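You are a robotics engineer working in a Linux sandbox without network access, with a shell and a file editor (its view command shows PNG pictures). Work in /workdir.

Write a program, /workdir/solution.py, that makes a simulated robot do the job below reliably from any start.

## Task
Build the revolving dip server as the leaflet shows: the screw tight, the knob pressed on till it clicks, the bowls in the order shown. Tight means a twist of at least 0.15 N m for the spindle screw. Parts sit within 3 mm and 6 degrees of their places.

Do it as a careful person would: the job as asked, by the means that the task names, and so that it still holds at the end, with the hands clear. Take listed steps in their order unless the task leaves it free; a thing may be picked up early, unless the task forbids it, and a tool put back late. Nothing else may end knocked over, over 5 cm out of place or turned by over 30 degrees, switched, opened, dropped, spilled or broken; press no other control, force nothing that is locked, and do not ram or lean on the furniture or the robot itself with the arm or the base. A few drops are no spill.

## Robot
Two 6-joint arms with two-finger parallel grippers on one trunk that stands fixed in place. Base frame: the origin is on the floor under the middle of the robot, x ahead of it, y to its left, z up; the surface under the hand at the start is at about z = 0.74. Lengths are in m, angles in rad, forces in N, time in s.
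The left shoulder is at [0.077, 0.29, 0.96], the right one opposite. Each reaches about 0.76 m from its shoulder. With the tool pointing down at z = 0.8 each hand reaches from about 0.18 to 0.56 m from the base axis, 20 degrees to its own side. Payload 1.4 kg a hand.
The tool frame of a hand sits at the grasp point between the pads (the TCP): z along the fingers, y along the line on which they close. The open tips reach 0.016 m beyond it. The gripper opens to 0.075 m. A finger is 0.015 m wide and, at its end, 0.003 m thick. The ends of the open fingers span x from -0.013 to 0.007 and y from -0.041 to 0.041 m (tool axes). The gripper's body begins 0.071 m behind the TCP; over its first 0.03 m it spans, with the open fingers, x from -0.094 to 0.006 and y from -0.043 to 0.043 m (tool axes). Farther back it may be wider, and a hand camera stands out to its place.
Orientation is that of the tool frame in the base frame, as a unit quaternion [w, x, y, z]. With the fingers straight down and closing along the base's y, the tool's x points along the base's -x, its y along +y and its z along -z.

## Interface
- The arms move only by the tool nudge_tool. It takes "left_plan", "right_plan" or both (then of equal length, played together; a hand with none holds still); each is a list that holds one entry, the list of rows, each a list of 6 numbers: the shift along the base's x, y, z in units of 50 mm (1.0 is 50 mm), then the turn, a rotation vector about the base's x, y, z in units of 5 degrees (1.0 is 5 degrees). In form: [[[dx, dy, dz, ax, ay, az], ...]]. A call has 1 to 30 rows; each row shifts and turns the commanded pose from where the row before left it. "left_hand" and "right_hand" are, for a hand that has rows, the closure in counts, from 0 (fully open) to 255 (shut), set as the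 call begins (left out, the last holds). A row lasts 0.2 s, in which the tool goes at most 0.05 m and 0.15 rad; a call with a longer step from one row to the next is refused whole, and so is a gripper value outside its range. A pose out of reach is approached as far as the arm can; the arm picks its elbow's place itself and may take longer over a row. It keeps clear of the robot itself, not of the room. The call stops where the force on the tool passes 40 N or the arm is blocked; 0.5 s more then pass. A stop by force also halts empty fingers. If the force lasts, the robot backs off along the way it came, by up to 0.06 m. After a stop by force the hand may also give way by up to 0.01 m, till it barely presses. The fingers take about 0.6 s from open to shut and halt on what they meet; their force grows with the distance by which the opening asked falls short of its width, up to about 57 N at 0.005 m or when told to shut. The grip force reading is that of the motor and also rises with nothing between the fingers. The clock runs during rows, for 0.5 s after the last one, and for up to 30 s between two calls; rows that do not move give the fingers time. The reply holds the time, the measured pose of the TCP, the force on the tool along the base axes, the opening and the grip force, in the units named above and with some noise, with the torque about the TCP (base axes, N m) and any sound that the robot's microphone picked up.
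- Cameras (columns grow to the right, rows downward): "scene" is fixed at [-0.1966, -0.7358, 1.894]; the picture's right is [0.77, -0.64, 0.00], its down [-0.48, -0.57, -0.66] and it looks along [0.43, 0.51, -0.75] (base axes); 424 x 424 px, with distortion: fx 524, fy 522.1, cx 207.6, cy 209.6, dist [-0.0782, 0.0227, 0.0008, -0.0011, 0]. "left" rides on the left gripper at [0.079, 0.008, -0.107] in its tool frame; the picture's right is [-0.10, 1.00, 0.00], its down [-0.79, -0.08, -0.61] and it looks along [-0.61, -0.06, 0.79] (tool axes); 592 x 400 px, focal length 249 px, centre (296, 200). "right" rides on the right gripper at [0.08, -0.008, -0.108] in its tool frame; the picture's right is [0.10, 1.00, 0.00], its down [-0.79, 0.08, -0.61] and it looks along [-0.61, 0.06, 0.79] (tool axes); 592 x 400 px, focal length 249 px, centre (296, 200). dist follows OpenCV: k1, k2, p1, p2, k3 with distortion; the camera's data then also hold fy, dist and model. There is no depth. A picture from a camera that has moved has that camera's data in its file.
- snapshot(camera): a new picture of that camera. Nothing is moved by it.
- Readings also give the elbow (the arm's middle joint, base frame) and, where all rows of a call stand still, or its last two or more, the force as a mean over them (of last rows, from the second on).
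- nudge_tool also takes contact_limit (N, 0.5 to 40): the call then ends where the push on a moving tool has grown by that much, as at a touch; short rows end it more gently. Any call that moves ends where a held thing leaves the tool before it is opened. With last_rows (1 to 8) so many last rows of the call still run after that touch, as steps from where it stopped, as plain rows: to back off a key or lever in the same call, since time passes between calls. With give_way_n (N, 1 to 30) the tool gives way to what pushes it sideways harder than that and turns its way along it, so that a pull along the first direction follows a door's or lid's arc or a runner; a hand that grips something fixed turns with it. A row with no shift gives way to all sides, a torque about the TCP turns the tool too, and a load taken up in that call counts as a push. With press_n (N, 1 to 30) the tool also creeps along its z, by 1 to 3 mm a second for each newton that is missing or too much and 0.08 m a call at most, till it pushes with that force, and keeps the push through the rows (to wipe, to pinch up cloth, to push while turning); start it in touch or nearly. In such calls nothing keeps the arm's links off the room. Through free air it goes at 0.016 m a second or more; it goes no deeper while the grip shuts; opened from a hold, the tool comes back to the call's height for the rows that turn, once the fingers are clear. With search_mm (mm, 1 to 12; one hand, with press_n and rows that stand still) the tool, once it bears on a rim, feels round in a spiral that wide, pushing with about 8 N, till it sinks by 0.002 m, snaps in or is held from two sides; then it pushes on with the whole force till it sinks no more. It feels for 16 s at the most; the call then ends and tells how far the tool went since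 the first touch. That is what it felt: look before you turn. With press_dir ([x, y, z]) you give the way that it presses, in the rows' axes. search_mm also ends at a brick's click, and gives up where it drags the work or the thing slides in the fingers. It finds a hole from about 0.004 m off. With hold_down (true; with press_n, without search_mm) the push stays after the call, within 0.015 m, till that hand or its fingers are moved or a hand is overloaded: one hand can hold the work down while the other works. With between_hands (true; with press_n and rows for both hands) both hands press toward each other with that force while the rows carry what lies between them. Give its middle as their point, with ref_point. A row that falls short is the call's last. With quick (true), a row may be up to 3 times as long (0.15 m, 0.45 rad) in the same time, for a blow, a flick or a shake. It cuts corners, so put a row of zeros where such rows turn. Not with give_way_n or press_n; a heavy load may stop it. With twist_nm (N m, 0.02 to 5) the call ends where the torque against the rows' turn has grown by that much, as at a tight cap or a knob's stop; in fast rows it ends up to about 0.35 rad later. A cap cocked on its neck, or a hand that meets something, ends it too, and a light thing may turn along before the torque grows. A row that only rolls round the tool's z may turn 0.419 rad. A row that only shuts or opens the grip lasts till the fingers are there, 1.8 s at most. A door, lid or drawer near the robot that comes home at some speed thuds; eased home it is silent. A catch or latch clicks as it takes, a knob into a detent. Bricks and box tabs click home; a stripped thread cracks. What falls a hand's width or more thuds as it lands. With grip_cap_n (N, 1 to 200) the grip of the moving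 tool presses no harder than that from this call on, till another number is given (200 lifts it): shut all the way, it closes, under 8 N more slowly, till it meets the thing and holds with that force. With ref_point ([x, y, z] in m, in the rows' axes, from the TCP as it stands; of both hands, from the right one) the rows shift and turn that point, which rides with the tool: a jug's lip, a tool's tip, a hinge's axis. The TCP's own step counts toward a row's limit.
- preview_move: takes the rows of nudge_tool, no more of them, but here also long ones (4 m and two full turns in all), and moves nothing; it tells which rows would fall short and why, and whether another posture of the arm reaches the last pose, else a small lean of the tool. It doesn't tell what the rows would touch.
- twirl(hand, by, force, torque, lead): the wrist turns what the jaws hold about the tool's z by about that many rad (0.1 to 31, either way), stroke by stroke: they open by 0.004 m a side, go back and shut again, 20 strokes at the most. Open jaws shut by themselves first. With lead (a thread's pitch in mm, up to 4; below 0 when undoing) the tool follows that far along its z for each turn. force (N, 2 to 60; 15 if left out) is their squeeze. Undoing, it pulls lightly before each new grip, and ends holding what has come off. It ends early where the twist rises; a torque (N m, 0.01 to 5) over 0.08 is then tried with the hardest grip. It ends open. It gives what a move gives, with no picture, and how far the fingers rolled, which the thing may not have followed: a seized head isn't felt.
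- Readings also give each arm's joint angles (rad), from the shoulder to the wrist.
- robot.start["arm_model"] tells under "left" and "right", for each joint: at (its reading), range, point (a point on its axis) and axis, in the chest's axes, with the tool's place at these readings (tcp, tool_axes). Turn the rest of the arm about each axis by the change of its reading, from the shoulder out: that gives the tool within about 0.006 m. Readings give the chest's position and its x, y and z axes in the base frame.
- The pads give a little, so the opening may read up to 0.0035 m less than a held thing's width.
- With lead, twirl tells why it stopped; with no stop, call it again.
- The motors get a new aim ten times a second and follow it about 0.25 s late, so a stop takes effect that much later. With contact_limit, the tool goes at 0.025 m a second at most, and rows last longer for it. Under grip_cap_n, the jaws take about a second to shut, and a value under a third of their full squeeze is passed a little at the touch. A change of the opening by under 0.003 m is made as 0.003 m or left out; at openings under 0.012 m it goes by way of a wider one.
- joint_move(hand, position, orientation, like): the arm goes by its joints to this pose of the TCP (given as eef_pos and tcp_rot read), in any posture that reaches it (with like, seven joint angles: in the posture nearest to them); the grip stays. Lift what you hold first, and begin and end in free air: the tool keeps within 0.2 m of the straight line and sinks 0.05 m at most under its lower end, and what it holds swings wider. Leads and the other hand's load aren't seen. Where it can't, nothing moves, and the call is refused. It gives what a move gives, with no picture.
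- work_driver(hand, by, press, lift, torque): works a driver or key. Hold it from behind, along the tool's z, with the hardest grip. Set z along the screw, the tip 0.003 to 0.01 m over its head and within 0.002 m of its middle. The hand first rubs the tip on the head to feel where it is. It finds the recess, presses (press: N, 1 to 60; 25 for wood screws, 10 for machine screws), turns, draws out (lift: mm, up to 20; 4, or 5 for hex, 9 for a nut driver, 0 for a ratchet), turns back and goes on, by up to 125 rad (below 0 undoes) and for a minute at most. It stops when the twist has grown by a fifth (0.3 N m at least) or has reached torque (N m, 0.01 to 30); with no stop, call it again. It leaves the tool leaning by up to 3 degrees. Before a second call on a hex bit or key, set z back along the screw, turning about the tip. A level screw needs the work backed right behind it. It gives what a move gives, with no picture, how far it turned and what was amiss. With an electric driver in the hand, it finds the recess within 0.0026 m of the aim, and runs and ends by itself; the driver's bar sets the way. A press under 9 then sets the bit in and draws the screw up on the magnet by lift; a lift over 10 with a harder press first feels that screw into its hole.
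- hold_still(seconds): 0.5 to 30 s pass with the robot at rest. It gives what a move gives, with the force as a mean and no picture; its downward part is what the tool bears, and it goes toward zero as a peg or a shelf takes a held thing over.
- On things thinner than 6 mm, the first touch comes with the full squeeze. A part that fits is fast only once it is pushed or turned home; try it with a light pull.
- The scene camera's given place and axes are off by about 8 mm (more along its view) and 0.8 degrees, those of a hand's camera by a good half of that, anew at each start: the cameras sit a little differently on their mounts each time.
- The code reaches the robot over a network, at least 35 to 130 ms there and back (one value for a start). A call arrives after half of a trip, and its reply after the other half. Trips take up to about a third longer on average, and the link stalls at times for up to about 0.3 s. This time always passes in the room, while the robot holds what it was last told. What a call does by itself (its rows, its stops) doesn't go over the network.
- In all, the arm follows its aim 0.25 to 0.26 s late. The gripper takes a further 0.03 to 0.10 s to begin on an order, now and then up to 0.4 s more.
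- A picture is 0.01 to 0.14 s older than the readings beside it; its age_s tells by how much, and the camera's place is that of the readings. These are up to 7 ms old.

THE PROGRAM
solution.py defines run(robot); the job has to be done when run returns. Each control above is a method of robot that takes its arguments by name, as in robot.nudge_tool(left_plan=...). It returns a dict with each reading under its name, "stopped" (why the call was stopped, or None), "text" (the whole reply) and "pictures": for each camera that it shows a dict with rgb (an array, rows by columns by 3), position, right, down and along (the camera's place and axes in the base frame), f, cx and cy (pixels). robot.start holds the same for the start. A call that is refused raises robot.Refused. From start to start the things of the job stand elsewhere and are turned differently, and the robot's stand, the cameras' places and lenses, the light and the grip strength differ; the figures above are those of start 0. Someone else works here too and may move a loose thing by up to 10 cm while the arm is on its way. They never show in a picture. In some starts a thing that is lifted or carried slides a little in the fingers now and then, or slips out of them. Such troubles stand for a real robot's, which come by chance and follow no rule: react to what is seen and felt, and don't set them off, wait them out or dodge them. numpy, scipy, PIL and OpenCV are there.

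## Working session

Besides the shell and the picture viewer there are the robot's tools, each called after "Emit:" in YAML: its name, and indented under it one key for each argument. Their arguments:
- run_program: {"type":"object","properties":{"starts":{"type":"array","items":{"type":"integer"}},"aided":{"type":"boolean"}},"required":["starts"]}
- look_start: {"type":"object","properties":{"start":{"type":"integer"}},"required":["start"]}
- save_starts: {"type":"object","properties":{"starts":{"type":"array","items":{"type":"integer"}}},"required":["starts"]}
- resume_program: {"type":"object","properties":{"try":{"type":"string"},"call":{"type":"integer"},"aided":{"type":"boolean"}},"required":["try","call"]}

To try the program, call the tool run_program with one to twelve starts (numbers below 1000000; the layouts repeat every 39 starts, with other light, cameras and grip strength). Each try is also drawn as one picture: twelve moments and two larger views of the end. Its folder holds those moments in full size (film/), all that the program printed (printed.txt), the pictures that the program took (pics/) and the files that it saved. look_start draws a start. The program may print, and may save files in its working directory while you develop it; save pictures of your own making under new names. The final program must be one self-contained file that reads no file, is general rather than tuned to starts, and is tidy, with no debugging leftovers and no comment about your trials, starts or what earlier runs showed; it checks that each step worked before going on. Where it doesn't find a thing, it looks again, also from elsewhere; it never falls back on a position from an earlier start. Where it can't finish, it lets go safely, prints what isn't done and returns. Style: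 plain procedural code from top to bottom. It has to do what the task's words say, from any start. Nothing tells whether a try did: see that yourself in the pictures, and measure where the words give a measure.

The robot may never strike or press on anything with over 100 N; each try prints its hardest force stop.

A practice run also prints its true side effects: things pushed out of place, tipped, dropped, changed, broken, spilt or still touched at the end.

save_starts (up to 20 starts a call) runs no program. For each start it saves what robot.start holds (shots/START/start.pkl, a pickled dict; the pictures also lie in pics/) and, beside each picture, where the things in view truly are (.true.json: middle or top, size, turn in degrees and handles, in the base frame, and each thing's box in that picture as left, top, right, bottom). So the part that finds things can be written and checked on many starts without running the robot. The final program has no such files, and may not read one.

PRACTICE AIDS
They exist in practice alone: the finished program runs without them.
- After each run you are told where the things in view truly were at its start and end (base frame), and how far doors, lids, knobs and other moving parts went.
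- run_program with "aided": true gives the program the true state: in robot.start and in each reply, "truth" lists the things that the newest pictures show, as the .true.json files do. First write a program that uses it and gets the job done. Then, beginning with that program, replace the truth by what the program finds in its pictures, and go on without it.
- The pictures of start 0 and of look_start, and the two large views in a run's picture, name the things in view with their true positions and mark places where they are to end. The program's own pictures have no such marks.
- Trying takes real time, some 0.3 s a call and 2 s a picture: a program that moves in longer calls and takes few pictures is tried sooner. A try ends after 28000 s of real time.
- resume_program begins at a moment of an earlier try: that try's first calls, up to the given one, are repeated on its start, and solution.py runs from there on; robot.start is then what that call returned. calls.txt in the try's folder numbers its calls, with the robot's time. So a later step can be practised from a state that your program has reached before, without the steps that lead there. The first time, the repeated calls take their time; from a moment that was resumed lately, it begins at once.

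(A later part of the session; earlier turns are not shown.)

```bash
cd /workdir && cat src/g_act.py
```

```text
# ---------------------------------------------------------------- taking a part and putting it in

# where a part is tried next, in mm along and across the camera's view, if it has not gone in
RETRIES = [(0, 0), (0, 0), (1.5, 0), (-1.5, 0), (0, 1.5), (0, -1.5), (3, 0), (-3, 0)]


def find_server(hand):
    """Looks for the server from above, over a wide span; False if it isn't seen."""
    for distance, veer in ((0.28, 0), (0.36, 40), (0.36, -40), (0.24, 0)):
        view = overlook(hand, W.base + 0.03 * UP, distance, veer * DEG)
        found = view and fit_server(view)
        if view and (found and found.score > 0.7 or fit_server(view, 0.12, 180) or found):
            return True
    return False


def forget(part):
    W.loose = [other for other in W.loose if other is not part]


def refind(view, part):
    """A closer fit of a loose part, or None if it isn't there."""
    if part.kind == "top":
        found = fit_top(view, (part.p, part.R), 0.012)
        return found and Bag(kind="top", **vars(found))
    found = max(guesses(view, part.kind, middle_of(part), 0.012, True),
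                key=lambda f: f.merit + 0.003 * f.count + 0.1 * alike(f, part, 0.02))
    note('   refind %.2f %d' % (found.merit, found.count), ((middle_of(found) - middle_of(part)) * 1e3).round(1), np.degrees(lean_of(found.R)).round())  #D
    if found.merit < 0.41 or found.count < 13:
        return None
    return flipped(found) if part.kind != "screw" and lies(found) and found.R[:, 2] @ part.R[:, 2] < 0 else found


def find_ball(part):
    """Looks closely at one end of a lying glide, if a hand can, and turns its axis so that it points to the ball."""
    weigh_obstacles(part)
    point, axis = middle_of(part) + 0.035 * UP, lean_of(part.R)[1]
    ways = sorted((stance_cost(hand, point, 0.022, axis + a * DEG, tilt) + 12 * np.sin(a * DEG) ** 2, hand, axis + a * DEG, tilt)
                  for hand in SIDE for a in (-30, 0, 30, 150, 180, 210) for tilt in (25 * DEG, 35 * DEG))
    for cost, hand, yaw, tilt in ways[:3]:
        R = attitude(yaw, tilt)
        if cost > 40:
            return
        open_jaws(hand, 0.03)
        view = travel(hand, point - R @ pad(R), R) and approach(hand, point - R @ pad(R), R, 0.01) and look(hand)
        found = view and refind(view, part)
        if not (found and lies(found)):
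            continue
        facing = unit(view.eye[0] - middle_of(found)) @ found.R[:, 2]
        found = flipped(found) if facing < 0 else found
        face = found.p + np.vstack([circle(r, 0.0166, 24) for r in (0.002, 0.004, 0.006, 0.007)]) @ found.R.T
        contrast = sample(hues(view)[2], project(view, face)).std()
        note('   ball %.2f %.3f' % (facing, contrast))  #D
        if abs(facing) > 0.55 and not 0.08 < contrast < 0.12:
            found = found if contrast > 0.1 else flipped(found)
            part.p, part.R, part.ball_seen = found.p, found.R, True
            return


def fit_held(view, sunk=False):
    """Corrects from a picture how the part sits in the fingers; it is more likely to slide down than sideways."""
    held, part = W.arm[view.hand].held, in_hand(view.hand, view.grip)
    shape, view = sunk_shape(held.kind) if sunk else KINDS[held.kind].shape, clear_view(view, part)
    start = at_height(view.grip[0] + view.grip[1] @ held.pinch - held.along * part.R[:, 2], part.p[2])
    doubt = [0.0011, 0.0011, 0.0025] + [0.06 if held.kind in ("bush", "screw", "top") else 0.02] * 3
    shifts = lattice(0.003, 0.001, np.arange(-0.012, 0.0081, 0.001))
    slid = shifts[(edge_match(view, shape, (start, part.R), shifts) - 2 * np.linalg.norm(shifts * [2, 2, 1], axis=1)).argmax()]
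    same, other = (fit(view, shape, (start + shift, part.R), doubt, (3, 2, 2, 1.5)) for shift in (0, slid))
    found = other if other.score > same.score + 0.12 else same
    note('   held %.2f %d' % (found.score, found.count), ((found.p - part.p) * 1e3).round(1), turn_vector(found.R @ part.R.T).round(3), (found.spread[:3] * 1e3).round(1))  #D
    if found.score > 0.45 and found.count >= 15:
        held.p, held.R = view.grip[1].T @ (found.p - view.grip[0]), view.grip[1].T @ found.R


def feel_depth(hand, excess):
    """The camera can't well tell how far off a small held part is; the height at which it has touched down does."""
    held = W.arm[hand].held
    ray = unit(held.pinch - CAMERA)
    slope = (tool_pose(hand)[1] @ ray)[2]
    if abs(excess) < 0.006 and KINDS[held.kind].radius < 0.02:
        felt = np.clip(held.felt - excess * slope / (slope ** 2 + 0.23), -0.004, 0.004)
        shift = ray * (felt - held.felt)
        held.p, held.pinch, held.felt = held.p + shift, held.pinch + shift, felt


def open_jaws(hand, width):
    W.arm[hand].held = None
    send(hand, still(2), width + PLAY)


def shut_jaws(hand, width, force, spare=0.0):
    """Closes the fingers; True if they stop on something of this width, or wider by no more than spare."""
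    for _ in range(2):
        if send(hand, still(3), 0, grip_cap_n=force):
            break
    return -0.005 < opening(hand) - width < 0.003 + spare


def descend(hand, p, R, clearance):
    """Brings the tool exactly over a pose, then straight down to it; False if it didn't get there."""
    if approach(hand, p + clearance * UP, R, 0.0012):
        lower(hand, tool_pose(hand)[0][2] - p[2])
    return norm(tool_pose(hand)[0] - p) < 0.006


def take(move):
    """Grips the part of a move; False if it wasn't as expected, and what is known of it has been corrected."""
    hand, grasp, part, R = move.hand, move.grasp, Bag(**vars(move.grasp.part)), move.take
    spec, point, gap = KINDS[part.kind], grasp_point(part, grasp), grasp.width + grasp.spare
    clearance = relief_of(part).max() - point[2] + 0.01
    hover = point - R @ pad(R) + (clearance + 0.012) * UP
    open_jaws(hand, gap)
    if not (travel(hand, hover + 0.02 * UP, R) and approach(hand, hover, R, 0.01)):
        W.barred.append((hand, point, R))
        return False
    found = refind(look(hand), part)
    truth('refind', part.kind, found)  #D
    if found is None:
        W.barred.append((hand, point, R))
        W.empty.append(middle_of(part))
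        W.stale = True
        return False
    move.loose.p, move.loose.R = found.p, found.R
    swing = wrap(lean_of(found.R)[1] - lean_of(part.R)[1]) if lies(part) else 0.0
    if lies(found) != lies(part) or abs(swing) > 12 * DEG or apart(grasp_point(found, grasp), point) > 0.012:
        move.loose.ball_seen &= alike(found, part, 0.02)
        return False
    point, R = grasp_point(found, grasp), rz(swing) @ R
    taken = descend(hand, point - R @ pad(R), R, clearance) and shut_jaws(hand, grasp.width, spec.force, grasp.spare)
    st(hand, 'shut')  #D
    if not taken:
        note('NOT TAKEN', ((tool_pose(hand)[0] + tool_pose(hand)[1] @ pad(R) - point) * 1e3).round(1), opening(hand))  #D
        W.barred.append((hand, point, R))
        open_jaws(hand, gap)
        rise(hand, 0.03)
        return False
    p, R = tool_pose(hand)
    pinch, axes = R.T @ (point - p) * [1, 0, 1], R.T @ found.R
    note('   grasp', ((R.T @ (point - p) - pad(R)) * 1e3).round(1))  #D
    for _ in range(2):
        axes = turn(np.cross(axes[:, 2], unit(axes[:, 2] * ([0, 1, 0] if grasp.ends else [1, 0, 1])))) @ axes
    forget(move.loose)
    W.bare |= (relief_of(move.loose) > 0) & (part.kind not in ("washer", "screw"))
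    W.arm[hand].held = Bag(kind=part.kind, loose=move.loose, p=pinch - grasp.along * axes[:, 2], R=axes, pinch=pinch,
                           along=grasp.along, width=gap, gripped=opening(hand), felt=0.0,
                           hull=spec.hull - 0.012 * UP * (part.kind == "top"),
                           origin=(Bag(kind=part.kind, p=found.p, R=found.R), attitude(*angles_of(R))))
    return True


def let_go(hand):
    """Opens the fingers, and lifts them clear of the part."""
    spec = KINDS[W.arm[hand].held.kind]
    open_jaws(hand, W.arm[hand].held.width)
    rise(hand, spec.height - spec.grip[0] + 0.018)


def put_down(hand, goal, R):
    """Sets the held part on a free spot, where it counts as loose again."""
    held, ground = W.arm[hand].held, float(cell(W.ground, middle_of(goal)))
    body = (held.p + KINDS[held.kind].hull @ held.R.T) @ R.T
    p = at_height(goal.p - R @ held.p, ground - body[:, 2].min() - 0.001)
    if not (travel(hand, p + 0.04 * UP, R) and descend(hand, p, R, 0.012)):
        lower(hand, tool_pose(hand)[0][2] - p[2])
    part = in_hand(hand, tool_pose(hand))
    let_go(hand)
    held.loose.p, held.loose.R = at_height(part.p, goal.p[2]), goal.R
    W.loose.append(held.loose)


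def set_aside(hand):
    """Stands the held part on the free spot that is easiest to reach, or else puts it back where it came from."""
    held, tilt = W.arm[hand].held, angles_of(upright(hand, 0))[1]
    weigh_obstacles()
    ways = [(stance_cost(hand, spot + held.along * UP, held.width, yaw, tilt), yaw, tuple(spot))
            for spot in free_spots(Bag(kind=held.kind, R=np.eye(3))) for yaw in YAWS if held.kind != "top"]
    cost, yaw, spot = min(ways, default=(np.inf, 0, None))
    if cost < 25:
        put_down(hand, Bag(kind=held.kind, p=np.array(spot), R=np.eye(3)), attitude(yaw, tilt))
    else:
        put_down(hand, *held.origin)


def upright(hand, yaw):
    """The attitude at a yaw in which the held part stands upright."""
    axis = W.arm[hand].held.R[:, 2]
    return attitude(yaw, np.clip(np.arctan2(-axis[0], -axis[2]), TILTS[0] - TILT_STEP, TILTS[-1] + TILT_STEP))


def sight_seat(hand, seat, sunk=False):
    """Looks from where the hand is; the seat's place, or None if the server isn't seen."""
    view, held = look(hand), W.arm[hand].held
    if held:
        fit_held(view, sunk)
    server = None if held and held.kind == "top" else fit_server(view) or fit_server(view, 0.02, 15)
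    return server and Bag(p=server.p + server.R @ seat.offset)


def come_to_seat(hand, seat, R):
    """Takes the hand close over a seat; the seat's place as seen from there, or None."""
    spec = KINDS[seat.kind]
    for _ in range(3):
        p = place_of(seat) + (spec.entry + spec.grip[0] + 0.025) * UP - R @ pad(R)
        seen = travel(hand, p + 0.015 * UP, R) and approach(hand, p, R, 0.005) and sight_seat(hand, seat)
        if seen or not find_server(hand):
            return seen
    return None


def insert(hand, seat, yaw, goal):
    """Lowers the held part into its seat, trying round about if it is held up; False if it never went in."""
    spec, held = KINDS[seat.kind], W.arm[hand].held
    for along, across in RETRIES:
        offset = rz(yaw) @ [along / 1000, across / 1000, spec.entry + 0.006]
        for _ in range(4):
            R = upright(hand, yaw)
            approach(hand, goal + offset - R @ held.p, R, 0.001)
            seen = sight_seat(hand, seat)
            goal, part = seen.p if seen else goal, in_hand(hand, tool_pose(hand))
            truth('hover', seat.kind, part, goal)  #D
            if apart(part.p, goal + offset) < 0.0013 and part.R[2, 2] > np.cos(3 * DEG):
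                break
        if apart(part.p, goal + offset) > 0.005:
            return False
        lower(hand, part.p[2] - goal[2] + 0.003)
        st(hand, 'lowered')  #D
        seen = sight_seat(hand, seat, True)
        goal = seen.p if seen else goal
        truth('lowered', seat.kind, in_hand(hand, tool_pose(hand)), goal)  #D
        part = in_hand(hand, tool_pose(hand))
        height = part.p[2] - goal[2]
        if seat.kind in ("bush", "top") and 0.006 < height < spec.entry - 0.009 and apart(part.p, goal) < 0.005:
            lower(hand, height)  # it binds while it is held, and slides the rest of the way once it is let go
            return True
        home = height < np.clip(0.76 * spec.entry, 0.0045, 0.0072)
        feel_depth(hand, height - (0.0005 if home else spec.entry))
        if home and apart(in_hand(hand, tool_pose(hand)).p, goal) < (0.0022 if seat.kind == "washer" else 0.005):
            return True
        rise(hand, spec.entry + 0.008 - height)
        if seat.kind == "screw" and apart(part.p, goal + offset) > 0.004:
            return False  # it has been levered round in the fingers and has to be taken anew
    return False


def sits(view, seat):
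    """Whether a picture shows a part home in its seat."""
    if seat.kind == "top":
        server = fit_server(view, 0.012, 36)
        return bool(server) and abs(server.p[2] - TABLE) < 0.006 and server.R[2, 2] > np.cos(3 * DEG)
    part = Bag(kind=seat.kind, p=place_of(seat), R=np.eye(3))
    server = fit_server(behind(view, [part])) or fit_server(behind(view, [part]), 0.02, 15)
    if not server:
        return False
    p, view = server.p + server.R @ seat.offset, clear_view(view, part)
    found = fit(view, sunk_shape(seat.kind), (p, server.R), [0.001, 0.001, 0.002, 0.03, 0.03, 0.03], (3, 2, 1.5))
    white = colour_match(view, seat.kind, (found.p, found.R), np.zeros((1, 3)))[0]
    note('   sits %.2f %d %.2f' % (found.score, found.count, white), ((found.p - p) * 1e3).round(1), turn_vector(found.R @ server.R.T).round(3))  #D
    return (found.score > 0.45 and apart(found.p, p) < 0.003 and abs(found.p[2] - p[2]) < 0.004
            and found.R[:, 2] @ server.R[:, 2] > np.cos(5 * DEG) and (white > 0.25 or KINDS[seat.kind].colour != "white"))


def check_seats(hand, seats):
    """Looks at the server from above, if need be from several sides, and notes which of some seats have their parts."""
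    doubtful = seats
    W.fitted += [seat for seat in seats if seat not in W.fitted]
    for distance, veer in ((0.24, 0), (0.2, 60), (0.2, -60)):
        view = overlook(hand, W.base + 0.03 * UP, distance, veer * DEG)
        doubtful = [seat for seat in doubtful if not (view and sits(view, seat))]
        if not doubtful:
            return
        if veer == 0 and not (view and fit_server(view)):
            find_server(hand)
    note('EMPTY', [(seat.kind, np.round(seat.offset, 3)) for seat in doubtful])  #D
    W.fitted = [seat for seat in W.fitted if seat not in doubtful]
    W.stale = True
```

```bash
cd /workdir && cat src/h_job.py
```

```text
# ---------------------------------------------------------------- the job

def look_about(hand):
    """Nine pictures of the hand's half of the table; each new search takes them from elsewhere."""
    shift, swing = [(0, 0), (0.04, 0.4), (-0.03, -0.4)][W.searches % 3]
    views = []
    for x, y, yaw in ((0.18, 0.15, 0), (0.02, 0.15, 0), (-0.14, 0.15, 0), (-0.16, 0.05, -80), (-0.2, 0.28, -80),
                      (-0.21, 0.34, 80), (-0.15, 0.38, 0), (0.02, 0.38, 0), (0.18, 0.38, 0)):
        target = W.middle + [x + shift, (y + shift) * SIDE[hand], 0]
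        veer = np.clip((yaw * DEG * SIDE[hand] or swing) - bearing(hand, target), -1.5, 1.5)
        views.append(overlook(hand, target, 0.36, veer))
    return [view for view in views if view]


def list_parts(views, sought=None):
    """Renews the maps and the list of loose parts."""
    map_table(views)
    W.loose, W.stale = take_stock(views, 0.012, sought), False
    name_woods([part for part in W.loose if part.kind == "bowl"])
    for part in W.loose:
        part.seen = None
    known = sum(relief_of(part) for part in W.loose if part.kind != "washer") + near(W.base, 0.115)
    W.clutter = grown(grown(~W.bare & ~grown(known > 0, 0.008), -0.004), 0.004)
    note('stock', [(p.kind, p.p.round(3), 'lies' * int(lies(p))) for p in W.loose])  #D


def calibrate_and_survey():
    """Calibrates both arms on the base and looks over the table; the pictures, or None if the base was moved meanwhile."""
    first, views = find_base(), []
    W.middle = W.base
    for hand in sorted(SIDE, key=lambda hand: hand != first):
        if not calibrate_arm(hand, [(0.25, 0, 0), (0.22, 60, 0), (0.22, -60, 0), (0.24, 0, 30), (0.2, -30, 10)]):
            return None
        own = look_about(hand)
        learn_tint(hand, own)
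        views += own
    earlier, p, _ = W.sightings[0]
    eye = place_camera(earlier, W.arm[first].model)
    for tilt in (15 * DEG, 30 * DEG):
        view = overlook(first, W.base + 0.02 * UP, 0.25, 0, tilt)
        found = view and fit_base(view, W.base, 0.016)
        note('same base', found and ((found.p - eye[0] - eye[1] @ p) * 1e3).round(1))  #D
        if found and norm(found.p - eye[0] - eye[1] @ p) < 0.006:
            return views
    return None


def get_to_know(robot):
    """Learns where the hands truly are, and finds all parts."""
    begin(robot)
    for _ in range(4):
        views = calibrate_and_survey()
        if views:
            break
    else:
        raise Unfinished("the arms could not be calibrated on the base")
    for view in views:
        develop(view)
    map_table(views)
    note_landmarks(take_stock(views, 0.016))
    update_models()
    W.sightings, W.landmarks = [], []
    for view in views:
        develop(view)
    list_parts(views)


def search(kind):
    """Looks over the whole table anew."""
    note('SEARCH', kind)  #D
    hands = sorted(SIDE, key=lambda hand: W.arm[hand].parked)
    find_server(hands[0])
    list_parts([view for hand in hands for view in look_about(hand)], kind)
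    W.searches += 1


def out_of_reach(p):
    return np.hypot(max(0, apart(p, shoulder("left")) - 0.44), max(0, apart(p, shoulder("right")) - 0.5))


def draw_base_near():
    """Slides the base by its spindle over bare table to where both arms reach it better, if there is such a place."""
    room = elbow_room((W.bare & (W.ground < TABLE + 0.001)) | near(W.base, 0.112))
    apart_from_tall = elbow_room((relief() < 0.772) | near(W.base, 0.105))
    goals = [W.base + shift for shift in lattice(0.18, 0.005) if cell(apart_from_tall, W.base + shift) > 0.125
             and cell(room, np.linspace(W.base, W.base + shift, 20)).min() > 0.105]
    goal = min(goals + [W.base], key=lambda p: out_of_reach(p) + 0.1 * apart(p, W.base))
    note('drag', W.base, goal, out_of_reach(W.base), out_of_reach(goal))  #D
    if out_of_reach(W.base) - out_of_reach(goal) < 0.04:
        return
    weigh_obstacles()
    point = 0.05 * UP
    cost, hand, yaw, tilt = min((sum(stance_cost(hand, p + point, 0.022, yaw, tilt) for p in (W.base, goal)), hand, yaw, tilt)
                                for hand in SIDE for yaw in YAWS for tilt in TILTS[7:])
    R = attitude(yaw, tilt)
    point -= R @ pad(R)
    if cost == np.inf:
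        return
    open_jaws(hand, 0.022)
    travel(hand, W.base + point + 0.05 * UP, R)
    approach(hand, W.base + point + 0.035 * UP, R, 0.01)
    if fit_server(look(hand), 0.02):
        if descend(hand, W.base + point, R, 0.025) and shut_jaws(hand, 0.0136, 40):
            beyond = goal + 0.02 * unit(goal - W.base)
            follow(hand, [(p + point, R) for p in np.linspace(W.base, beyond, 8)[1:]], 0.01)
            follow(hand, [tool_pose(hand)], 0.01)
            W.bare |= near(W.base, 0.112)
            W.base = at_height(tool_pose(hand)[0] - point, TABLE)
            note('dragged', W.base, goal)  #D
        open_jaws(hand, 0.022)
        rise(hand, 0.04)
    find_server(hand)


def choose_move(seat):
    """The next move toward filling a seat, or None. Glides that lie come last."""
    parts = [part for part in W.loose if part.kind == seat.kind and part.wood == seat.wood]
    if seat.kind == "glide":
        parts = [part for part in parts if not lies(part)] or parts
        for part in parts:
            if lies(part) and not part.ball_seen:
                find_ball(part)
    move = best_move(parts, seat) if parts else None
    if parts and (move is None or move.cost > 38):
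        move = clearing_move(move.loose if move else parts[0], seat, move.cost if move else np.inf) or move
    if move is None:
        note('NO WAY', seat.kind, [part.p for part in parts])  #D
        W.empty += [middle_of(part) for part in parts]
        W.stale = True
    return move


def bring(move, seat):
    """Takes a part to a free spot, or into its seat. The top hides the server, so the empty hand looks at that first."""
    note('move', move.loose.kind, move.hand, '%.1f' % move.cost, move.loose.p.round(3), np.degrees([*angles_of(move.take), *angles_of(move.put), move.grasp.skew]).round(), move.goal and move.goal.p.round(3))  #D
    hand, yaw, is_top = move.hand, angles_of(move.put)[0], move.loose.kind == "top"
    seen = is_top and come_to_seat(hand, seat, move.put)
    if is_top and not seen:
        W.barred.append((hand, place_of(seat), move.put))
        return
    if not take(move):
        return
    W.heard, lag = [], W.arm[hand].lag
    rise(hand, 0.035 if is_top else 0.018)
    if is_top:
        approach(hand, *tool_pose(hand), 0.005)
    fit_held(look(hand))
    truth('lifted', move.loose.kind, in_hand(hand, tool_pose(hand)))  #D
    R = upright(hand, yaw)
    if move.goal:
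        put_down(hand, move.goal, move.put)
    else:
        if is_top:
            seen = travel(hand, seen.p + (KINDS["top"].entry + 0.025) * UP - R @ W.arm[hand].held.p, R) and seen
        else:
            seen = come_to_seat(hand, seat, R)
        if seen and insert(hand, seat, yaw, seen.p):
            leave_in_seat(hand, seat, lag)
        else:
            note('NOT IN', seat.kind)  #D
            W.barred.append((hand, place_of(seat), move.put))
            set_aside(hand)
    if is_top:
        W.arm[hand].lag = lag


def leave_in_seat(hand, seat, lag):
    """Lets go of a part in its seat, after pressing it home if it is the knob, and makes sure that it sits."""
    if seat.kind == "knob":
        press(hand, range(8, 37, 4))
    part = in_hand(hand, tool_pose(hand))
    if seat.kind == "top":
        W.arm[hand].lag, W.base_yaw = lag, np.arctan2(part.R[1, 0], part.R[0, 0])
        follow(hand, [tool_pose(hand)], 0.005)
    let_go(hand)
    W.fitted.append(seat)
    home = sits(look(hand), seat)
    truth('released', seat.kind, part)  #D
    if not home:
        check_seats(hand, [seat])


def install(seat):
    """Fits a part in a seat, and starts over where it slips, isn't found or doesn't sit."""
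    if is_fitted(seat.kind, seat.offset): return  #D
    checkpoint(seat.kind)  #D
    last_search = W.searches + 7
    for _ in range(24):
        if seat in W.fitted or W.stale and W.searches == last_search:
            break
        if W.stale:
            search(seat.kind)
        move = choose_move(seat)
        try:
            if move:
                bring(move, seat)
        except Slipped:
            place = in_hand(move.hand, tool_pose(move.hand)).p
            note('SLIPPED', seat.kind, place)  #D
            W.arm[move.hand].lag = LAG
            let_go(move.hand)
            if apart(place, place_of(seat)) < 0.02:
                check_seats(move.hand, [seat])
            else:
                W.stale = True
    if seat not in W.fitted:
        raise Unfinished(f"the {seat.wood + ' ' if seat.wood else ''}{seat.kind} could not be fitted")


def install_all(seats):
    """Fits some parts in their order, then makes sure that they all still sit."""
    if is_fitted('top') and seats[0].kind == 'glide': return  #D
    for _ in range(3):
        for seat in seats:
            install(seat)
        check_seats(min(SIDE, key=lambda hand: W.arm[hand].parked), seats)
        if all(seat in W.fitted for seat in seats):
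            return
    raise Unfinished(f"the {seats[0].kind}s did not stay in their places")


PITCH, THREAD = 0.00125, 0.0067  # how far the screw goes down in a turn, and in all


def screw_pose(hand, height, veer, tilt):
    R = attitude(bearing(hand, W.base) + veer, tilt)
    return at_height(W.base, height) - R @ pad(R), R


def tighten(seat):
    """Turns the screw down with the fingers till it holds against their twist twice running; False if it isn't there."""
    if getattr(W, 'tight', False): return True  #D
    checkpoint('tighten')  #D
    hand, spec = min(SIDE, key=lambda hand: apart(shoulder(hand), W.base)), KINDS["screw"]
    for sweep, tilt in ((s * DEG, t * DEG) for s in (90, 75, 60, 45, 30) for t in (14, 20, 26, 32)):
        if min(slack(hand, *screw_pose(hand, 0.84, veer, tilt)) for veer in np.linspace(-sweep, sweep, 7)) > 0.04:
            break
    turns, stops, misses, absent = 0.0, 0, 0, 0
    open_jaws(hand, spec.width)
    while turns < 10 and misses < 5:
        seat.offset = 0, 0, spec.seat - min(PITCH * turns, THREAD)
        height = TABLE + seat.offset[2] + spec.grip[0] - 0.0015
        travel(hand, *screw_pose(hand, height + 0.03, sweep, tilt))
        approach(hand, *screw_pose(hand, height + 0.016, sweep, tilt), 0.01)
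        view = look(hand)
        server = fit_server(view) or fit_server(view, 0.02, 36)
        if server is None:
            misses += 1
            find_server(hand)
            continue
        height += server.p[2] - TABLE
        firm = turns > 4.2
        if descend(hand, *screw_pose(hand, height, sweep, tilt), 0.0105) and shut_jaws(hand, spec.width, 200 if firm else 28):
            start = wrap(angles_of(tool_pose(hand)[1])[0] - bearing(hand, W.base))
            follow(hand, [screw_pose(hand, height, veer, tilt) for veer in np.arange(sweep, -sweep - 0.01, -7 * DEG)[1:]],
                   **({"twist_nm": 0.27 if turns < 7 else 0.19} if firm else {}))
            stroke = start - wrap(angles_of(tool_pose(hand)[1])[0] - bearing(hand, W.base))
            stops = stops + 1 if "torque" in (W.reply["stopped"] or "") else 0
            turns += max(stroke / (2 * np.pi), 0.05)
            note('stroke', '%.0f %.2f' % (stroke / DEG, turns), W.reply[hand + '_wrist_torque'], opening(hand), W.reply[hand + '_finger_force'], [(t['yaw'], t['foot_top_z']) for t in true('screw') + true('base')])  #D
        else:
            note('MISSED HEAD', opening(hand), tool_pose(hand)[0] - screw_pose(hand, height, sweep, tilt)[0])  #D
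            misses, absent = misses + 1, absent + (opening(hand) < 0.003)
        open_jaws(hand, spec.width)
        rise(hand, 0.025)
        if absent > 1:
            return False
        if stops > 1 and (stroke < 30 * DEG or stops > 3):
            seat.offset = 0, 0, spec.seat - THREAD
            if sits(look(hand), seat):
                W.tight = True  #D
                return True
    raise Unfinished("the screw did not come tight")


def fasten():
    """Sets the screw in and tightens it; starts over if it has fallen out."""
    for _ in range(3):
        seat = seat_for("screw")
        install(seat)
        seat = [s for s in W.fitted if s.kind == 'screw'][0]  #D
        if tighten(seat):
            return
        W.fitted.remove(seat)
        W.stale = True
    raise Unfinished("the screw did not stay in the spindle")


def click_knob(seat):
    """Takes hold of the knob again and presses it till it has clicked."""
    for _ in range(3):
        if clicked():
            return
        W.fitted.remove(seat)
        move = best_move([loose_part("knob", place_of(seat), np.eye(3))], seat)
        if move and take(move):
            press(move.hand, range(12, 45, 4))
            let_go(move.hand)
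        W.fitted.append(seat)
    if not clicked():
        raise Unfinished("the knob did not click")


def build():
    install_all([seat_for("glide", pocket) for pocket in POCKETS] + [seat_for("bush")])
    install(seat_for("top"))
    install(seat_for("washer"))
    fasten()
    knob = seat_for("knob")
    install(knob)
    click_knob(knob)
    install_all([seat_for("bowl", recess, wood) for recess, wood in zip(RECESSES, WOODS)])


def withdraw():
    """Puts down whatever is still held and takes both hands clear."""
    for hand, arm in W.arm.items():
        try:
            if arm.held:
                set_aside(hand)
            if not arm.parked:
                park(hand)
        except Unfinished as trouble:
            open_jaws(hand, 0.06)
            print("Not done:", trouble)


def run(robot):
    try:
        get_to_know(robot)
        draw_base_near()
        build()
        print("The dip server is built.")
    except Unfinished as trouble:
        print("Not done:", trouble)
    withdraw()
```

```bash
cd /workdir && cat src/f_plan.py
```

```text
# ---------------------------------------------------------------- the server and what stands in the way

def seat_for(kind, offset=(0, 0), wood=None):
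    return Bag(kind=kind, wood=wood, offset=(offset[0], offset[1], KINDS[kind].seat))


def place_of(seat):
    return W.base + rz(W.base_yaw) @ seat.offset


def is_fitted(kind, offset=(0, 0)):
    return any(seat.kind == kind and apart(seat.offset, offset) < 0.01 for seat in W.fitted)


def fitted_parts():
    return [Bag(kind=seat.kind, p=place_of(seat), R=np.eye(3)) for seat in W.fitted]


def server_shape():
    """The edges that the server shows as far as it is built."""
    if is_fitted("top"):
        rings = [ring for ring in TOP.rings if not is_fitted("bowl", ring[:2]) and ring[2] > 0.015 * is_fitted("washer")]
        bodies = [[(r, z + seat.offset[2], *seat.offset[:2]) for r, z in KINDS[seat.kind].shape.bodies[0]]
                  for seat in W.fitted if seat.kind in ("knob", "bowl")]
        rings = [(x, y, radius, z + KINDS["top"].seat, sign, True) for x, y, radius, z, sign, _ in rings]
        return Bag(bodies=bodies, rings=rings, polarity=0, sunk=KINDS["top"].seat + TOP_FACE - 0.001)
    rings = [(*ring[:2], 0.0109, 0.0301, -1, False) if is_fitted("glide", ring[:2]) else ring for ring in BASE_POCKETS.rings]
    rings.append((0, 0, 0.00705, 0.0668, 1, False) if is_fitted("bush") else BASE.rings[-1])
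    return Bag(bodies=BASE.bodies, rings=rings, polarity=1)


def in_hand(hand, tool):
    """The part that a hand holds, as it stands at a pose of the tool."""
    held = W.arm[hand].held
    return Bag(kind=held.kind, p=tool[0] + tool[1] @ held.p, R=tool[1] @ held.R)


def behind(view, parts):
    """The view with all that some parts cover left out."""
    cover = np.zeros_like(view.hidden)
    for part in parts:
        uv = project(view, part.p + KINDS[part.kind].hull @ part.R.T)
        cv2.fillConvexPoly(cover, cv2.convexHull(np.round(np.clip(uv, -2000, 2000)).astype(np.int32)), 1)
    return Bag(**{**vars(view), "hidden": view.hidden | cv2.dilate(cover, np.ones((5, 5), np.uint8))})


def clear_view(view, part):
    """The view without the knob and the bowls that stand between the camera and a part."""
    return behind(view, [other for other in fitted_parts() if other.kind in ("knob", "bowl")
                         and apart(other.p, view.eye[0]) < apart(part.p, view.eye[0]) - 0.01])


def fit_server(view, span=0.008, swing=6):
    """Full pose of the server as this picture has it, or None; the search goes over a span and a swing in degrees."""
    shape, place = server_shape(), W.base
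    view = behind(view, [in_hand(view.hand, view.grip)] if W.arm[view.hand].held else [])
    if span > 0.01:
        rim = Bag(bodies=[], rings=shape.rings[:1], polarity=0) if is_fitted("top") else BASE_RIM
        shifts = lattice(span, 0.002 if span < 0.05 else 0.003)
        place = place + shifts[edge_match(view, rim, (place, np.eye(3)), shifts).argmax()]
    shifts, swings = lattice(0.008, 0.0016), np.arange(-swing, swing + 1, 1.5)
    match = np.array([edge_match(view, shape, (place, rz(W.base_yaw + a * DEG)), shifts) - 0.012 * abs(a) / swing
                      for a in swings]) - 1.5 * np.linalg.norm(shifts, axis=1)
    i, j = np.unravel_index(match.argmax(), match.shape)
    found = fit(view, shape, (place + shifts[j], rz(W.base_yaw + swings[i] * DEG)), [0.003, 0.003, 0.003, 0.012, 0.012, 0.03])
    note('   server %.2f %d' % (found.score, found.count), ((found.p - W.base) * 1e3).round(1), turn_vector(found.R @ rz(-W.base_yaw)).round(3), (found.spread[:3] * 1e3).round(1))  #D
    if found.score < 0.5 or found.count < (40 if span < 0.01 else 70):
        return None
    W.base, W.base_yaw = at_height(found.p, TABLE), W.base_yaw + turn_vector(found.R @ rz(-W.base_yaw))[2]
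    return found


def support():
    """Map of the heights at which a loose part can rest."""
    if not is_fitted("top"):
        return np.where(near(W.base, 0.1), TABLE + BASE_FACE, W.ground)
    recesses = sum(near(place_of(seat_for("bowl", recess)), 0.0216) for recess in RECESSES)
    face = np.where(recesses, KINDS["bowl"].seat, KINDS["top"].seat + TOP_FACE)
    return np.where(near(W.base, 0.115), TABLE + face, W.ground)


def relief_of(part):
    """Map of a part's heights."""
    spec = KINDS[part.kind]
    if lies(part):
        cells = sum(near(part.p + s * part.R[:, 2], spec.radius) for s in np.linspace(0.004, spec.height - 0.004, 5))
        return (cells > 0) * (middle_of(part)[2] + spec.radius)
    return np.max([near(part.p, radius) * (part.p[2] + height) for radius, height in spec.tiers], 0)


def relief(without=None):
    """Map of the heights of all solid things; what is not known counts as tall."""
    if W.ground is None:
        return np.full((len(GRID_X), len(GRID_Y)), 0.85)
    unknown = ~grown(W.region, 0.02) & (GRID_X[:, None] > W.middle[0] + 0.16)
    heights = np.maximum(np.maximum(support(), 0.847 * (W.key | unknown)), near(W.base, 0.007) * (TABLE + SPINDLE_TOP))
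    heights[:, abs(GRID_Y - W.middle[1]) > 0.585] = 0.885  # furniture beside the table
    for part in fitted_parts() + W.loose:
        if part is not without:
            heights = np.maximum(heights, relief_of(part))
    return heights


# ---------------------------------------------------------------- choosing hand and attitude

TILT_STEP = 5 * DEG
TILTS, YAWS = np.arange(-7, 14) * TILT_STEP, np.arange(24) * 15 * DEG
PLAY = 0.014  # how much wider than a part the jaws open


def pad(R):
    """The point between the fingertips, in tool axes, that meets a part's axis; the lowest corner is 5.5 mm under it."""
    up = R[2]
    x, corner = 0.0005 - 0.004 * up[0], 0.0058 if up[0] < 0 else -0.0048
    return np.array([x, 0, 0.0158]) + up * (0.0055 - (x - corner) * up[0])


def weigh_obstacles(without=None):
    """Readies the maps against which attitudes are judged, each with the cost of reaching into it."""
    solid = relief(without)
    rough = np.maximum(solid, 0.76 * (W.clutter & ~(near(middle_of(without), 0.02) if without else False)))
    rims = (solid < MAT + 0.001) | is_fitted("top") & (solid == support())
    solid = solid - 0.005 * rims  # a fingertip may come to rest on the edge of a board or a recess
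    W.obstacles = [(spread(solid, 0.0025), np.inf), (spread(rough, 0.0025), 15), (spread(rough, 0.0075), 5),
                   (spread(rough, 0.0125), 1.5)]
    W.costs = {}


def stance_cost(hand, point, width, yaw, tilt):
    """How awkward it is to have the fingertips at a point in this attitude."""
    veer, R = wrap(yaw - bearing(hand, point)), attitude(yaw, tilt)
    if abs(veer) > 106 * DEG:
        return np.inf
    p = point - R @ pad(R)
    points = hand_points(width + PLAY)
    body = p + points @ R.T - 0.006 * (points[:, 2:] < -0.05) * UP
    crowding = sum(cost for heights, cost in W.obstacles if (cell(heights, body) > body[:, 2]).any())
    room = min(slack(hand, p, R), slack(hand, p + 0.035 * UP, R)) if crowding < np.inf else -1
    if room < 0 or body[:, 0].min() < 0.09:
        return np.inf
    sight = np.linspace(p + R @ CAMERA + 0.02 * UP, point + 0.005 * UP, 16)[:-2]
    failures = sum(side == hand and apart(place, point) < 0.02 and (axes * R).sum() > 2.85 for side, place, axes in W.barred)
    stretch = max(0, 1.25 - true_angles(hand, p + 0.02 * UP, R)[2])
    return ((tilt / (20 * DEG)) ** 2 + (veer / (70 * DEG)) ** 2 + (stretch / 0.2) ** 2 + (max(0, 0.12 - room) / 0.05) ** 2
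            + (max(0, 0.18 - body[:, 0].min()) / 0.013) ** 2 + crowding + 20 * failures
            + 14 * (cell(W.obstacles[0][0], sight) > sight[:, 2]).any())


def stances(hand, point, width, yaws=YAWS):
    """For each of the tilts, the least cost of a stance at a point and the yaw that has it."""
    keys = [(hand, tuple(point.round(4)), width, round(yaw / DEG) % 360) for yaw in yaws]
    for key, yaw in zip(keys, yaws):
        if key not in W.costs:
            W.costs[key] = [stance_cost(hand, point, width, yaw, tilt) for tilt in TILTS]
    table = np.array([W.costs[key] for key in keys])
    return table.min(0), np.asarray(yaws)[table.argmin(0)]


def flipped(part):
    """A glide or bush with its ends exchanged."""
    length = KINDS[part.kind].shape.bodies[0][-1][1]
    return Bag(**{**vars(part), "p": part.p + part.R[:, 2] * length, "R": part.R @ rx(np.pi)})


def grasps(part):
    """The ways to take a part: where along its axis, with what gap and yaws, and the steps of tilt that set it upright.

    A lying part can also be taken by its two ends, askew so that the jaws turn it, or by the screw's shank,
    but only to lay it down elsewhere. The same goes for a glide as long as it isn't known which end has the ball.
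    """
    spec = KINDS[part.kind]
    usual = dict(part=part, width=spec.width, spare=0.0, skew=0.0, lift=0.0, ends=False, steps=None, cost=0)
    if not lies(part):
        return [Bag(**{**usual, "along": spec.grip[0], "yaws": YAWS, "steps": 0})]
    ways, toward = [], lean_of(part.R)[1]
    for yaw in (toward, toward + np.pi):
        ways.append(dict(along=spec.height / 2, yaws=[yaw + np.pi / 2], width=spec.height, lift=0.001, ends=True, cost=8))
        for skew in np.array([-40, -20, 0, 20, 40]) * DEG:
            askew = dict(yaws=[yaw + skew], skew=skew, spare=0.016 * skew ** 2)
            ways += [dict(askew, along=spec.grip[1], cost=3 + 16 * skew ** 2)] * bool(skew)
            ways += [dict(askew, along=0.009, width=0.0069, lift=0.002, cost=10 + 24 * skew ** 2)] * (part.kind == "screw")
    for end in [part] + [flipped(part)] * (part.kind == "bush"):
        lean, toward = lean_of(end.R)
        known = part.kind != "glide" or part.ball_seen
        ways += [dict(part=end, along=spec.grip[1], yaws=[toward + yaw], steps=sign * round(lean / TILT_STEP) if known else None)
                 for yaw, sign in ((0, 1), (np.pi, -1))]
    return [Bag(**{**usual, **way}) for way in ways]


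def grasp_point(part, grasp):
    return part.p + part.R[:, 2] * grasp.along + grasp.lift * UP


def free_spots(part):
    """Bare places near the server with room to put a part down."""
    spec = KINDS[part.kind]
    free = W.bare & (relief(part) < W.ground + 0.001) & (spread(W.ground, 0.003) == spread(W.ground, -0.003))
    room = elbow_room(free) - max(spec.radius, 0.8 * spec.height * lies(part))
    reach = np.min([abs(np.hypot(GRID_X[:, None] - shoulder(hand)[0], GRID_Y - shoulder(hand)[1]) - 0.38) for hand in SIDE], 0)
    worth = 1 + np.minimum(room, 0.04) - 0.1 * np.hypot(GRID_X[:, None] - W.base[0], GRID_Y - W.base[1])
    worth *= (room > 0.012) & (reach < 0.15) & (GRID_X[:, None] > 0.26)
    return [at_height(spot, cell(W.ground, spot)) for spot in peaks(worth, 0, 0.06)]


def plan(part, seat, spots=(), relay=True):
    """The first move of the cheapest way from a part to its seat, straight or by way of a spot; with no seat, to a spot."""
    spec, best, goals = KINDS[part.kind], Bag(cost=np.inf), []
    for spot in spots:
        if spec.topple >= 0:
            goal = Bag(kind=part.kind, p=spot, R=np.eye(3))
            goals.append((goal, 6 + plan(goal, seat).cost if seat else 0))
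        for yaw in YAWS if relay and lies(part) else []:
            R = rz(yaw) @ ry(spec.rests[1][0] * DEG)
            goal = Bag(kind=part.kind, p=at_height(spot - spec.grip[1] * R[:, 2], spot[2] + spec.rests[1][1]), R=R, ball_seen=True)
            goals.append((goal, 6 + min(plan(goal, seat, [spot], False).cost, 90)))
    for hand, grasp in ((hand, grasp) for hand in SIDE for grasp in grasps(part) if grasp.steps is not None or relay and spots):
        costs, yaws = stances(hand, grasp_point(grasp.part, grasp), grasp.width + grasp.spare, grasp.yaws)
        if not np.isfinite(costs).any():
            continue
        options = []
        if seat and grasp.steps is not None:
            put_costs, put_yaws = stances(hand, place_of(seat) + grasp.along * UP, grasp.width)
            unseen = (TILTS > 42 * DEG) * (part.kind == "bush")  # from so low the camera misses the base
            options.append((None, 0, grasp.steps, (put_costs + 40 * unseen, put_yaws)))
        for goal, onward in goals:
            if lies(goal):
                yaw = grasp.yaws[0] - grasp.skew + lean_of(goal.R)[1] - lean_of(grasp.part.R)[1]
                options.append((goal, onward + grasp.cost, 0, stances(hand, grasp_point(goal, grasp), grasp.width, [yaw])))
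            elif grasp.steps is not None:
                options += [(goal, onward + 8 * (5 * short / max(spec.topple, 1)) ** 2, grasp.steps - short * np.sign(grasp.steps),
                             stances(hand, grasp_point(goal, grasp), grasp.width))
                            for short in range(1 + spec.topple // 5 * lies(part))]
        for goal, extra, steps, (put_costs, put_yaws) in options:
            total = extra + costs + np.r_[costs + np.inf, put_costs, costs + np.inf][len(TILTS) + steps:][:len(TILTS)]
            i = total.argmin()
            if total[i] < best.cost:
                best = Bag(cost=total[i], hand=hand, grasp=grasp, take=attitude(yaws[i], TILTS[i]), goal=goal,
                           put=attitude(put_yaws[i + steps], TILTS[i + steps]))
    return best


def best_move(parts, seat):
    """Chooses among parts that would do for a seat, and how to move the chosen one; None if there is no way."""
    moves = []
    for by_spots in (False, True):
        for part in parts if min([move.cost for move in moves] + [np.inf]) > 17 else []:
            weigh_obstacles(part)
            moves.append(Bag(loose=part, **vars(plan(part, seat, free_spots(part) if by_spots else ()))))
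    best = min(moves, key=lambda move: move.cost)
    return best if best.cost < np.inf else None


def clearing_move(part, seat, cost):
    """A move that takes a knob or a bowl from beside a part, if the part then costs much less than now; else None."""
    everything = W.loose
    neighbours = sorted((other for other in W.loose if other is not part and other.kind in ("knob", "bowl")
                         and apart(other.p, part.p) < 0.12), key=lambda other: apart(other.p, part.p))
    for neighbour in neighbours:
        forget(neighbour)
        move = best_move([part], seat)
        if move and move.cost < cost - 15:
            W.loose = everything
            weigh_obstacles(neighbour)
            move = plan(neighbour, None, [spot for spot in free_spots(neighbour) if apart(spot, part.p) > 0.14])
            return Bag(loose=neighbour, **vars(move)) if move.cost < 25 else None
    W.loose = everything
    return None
```

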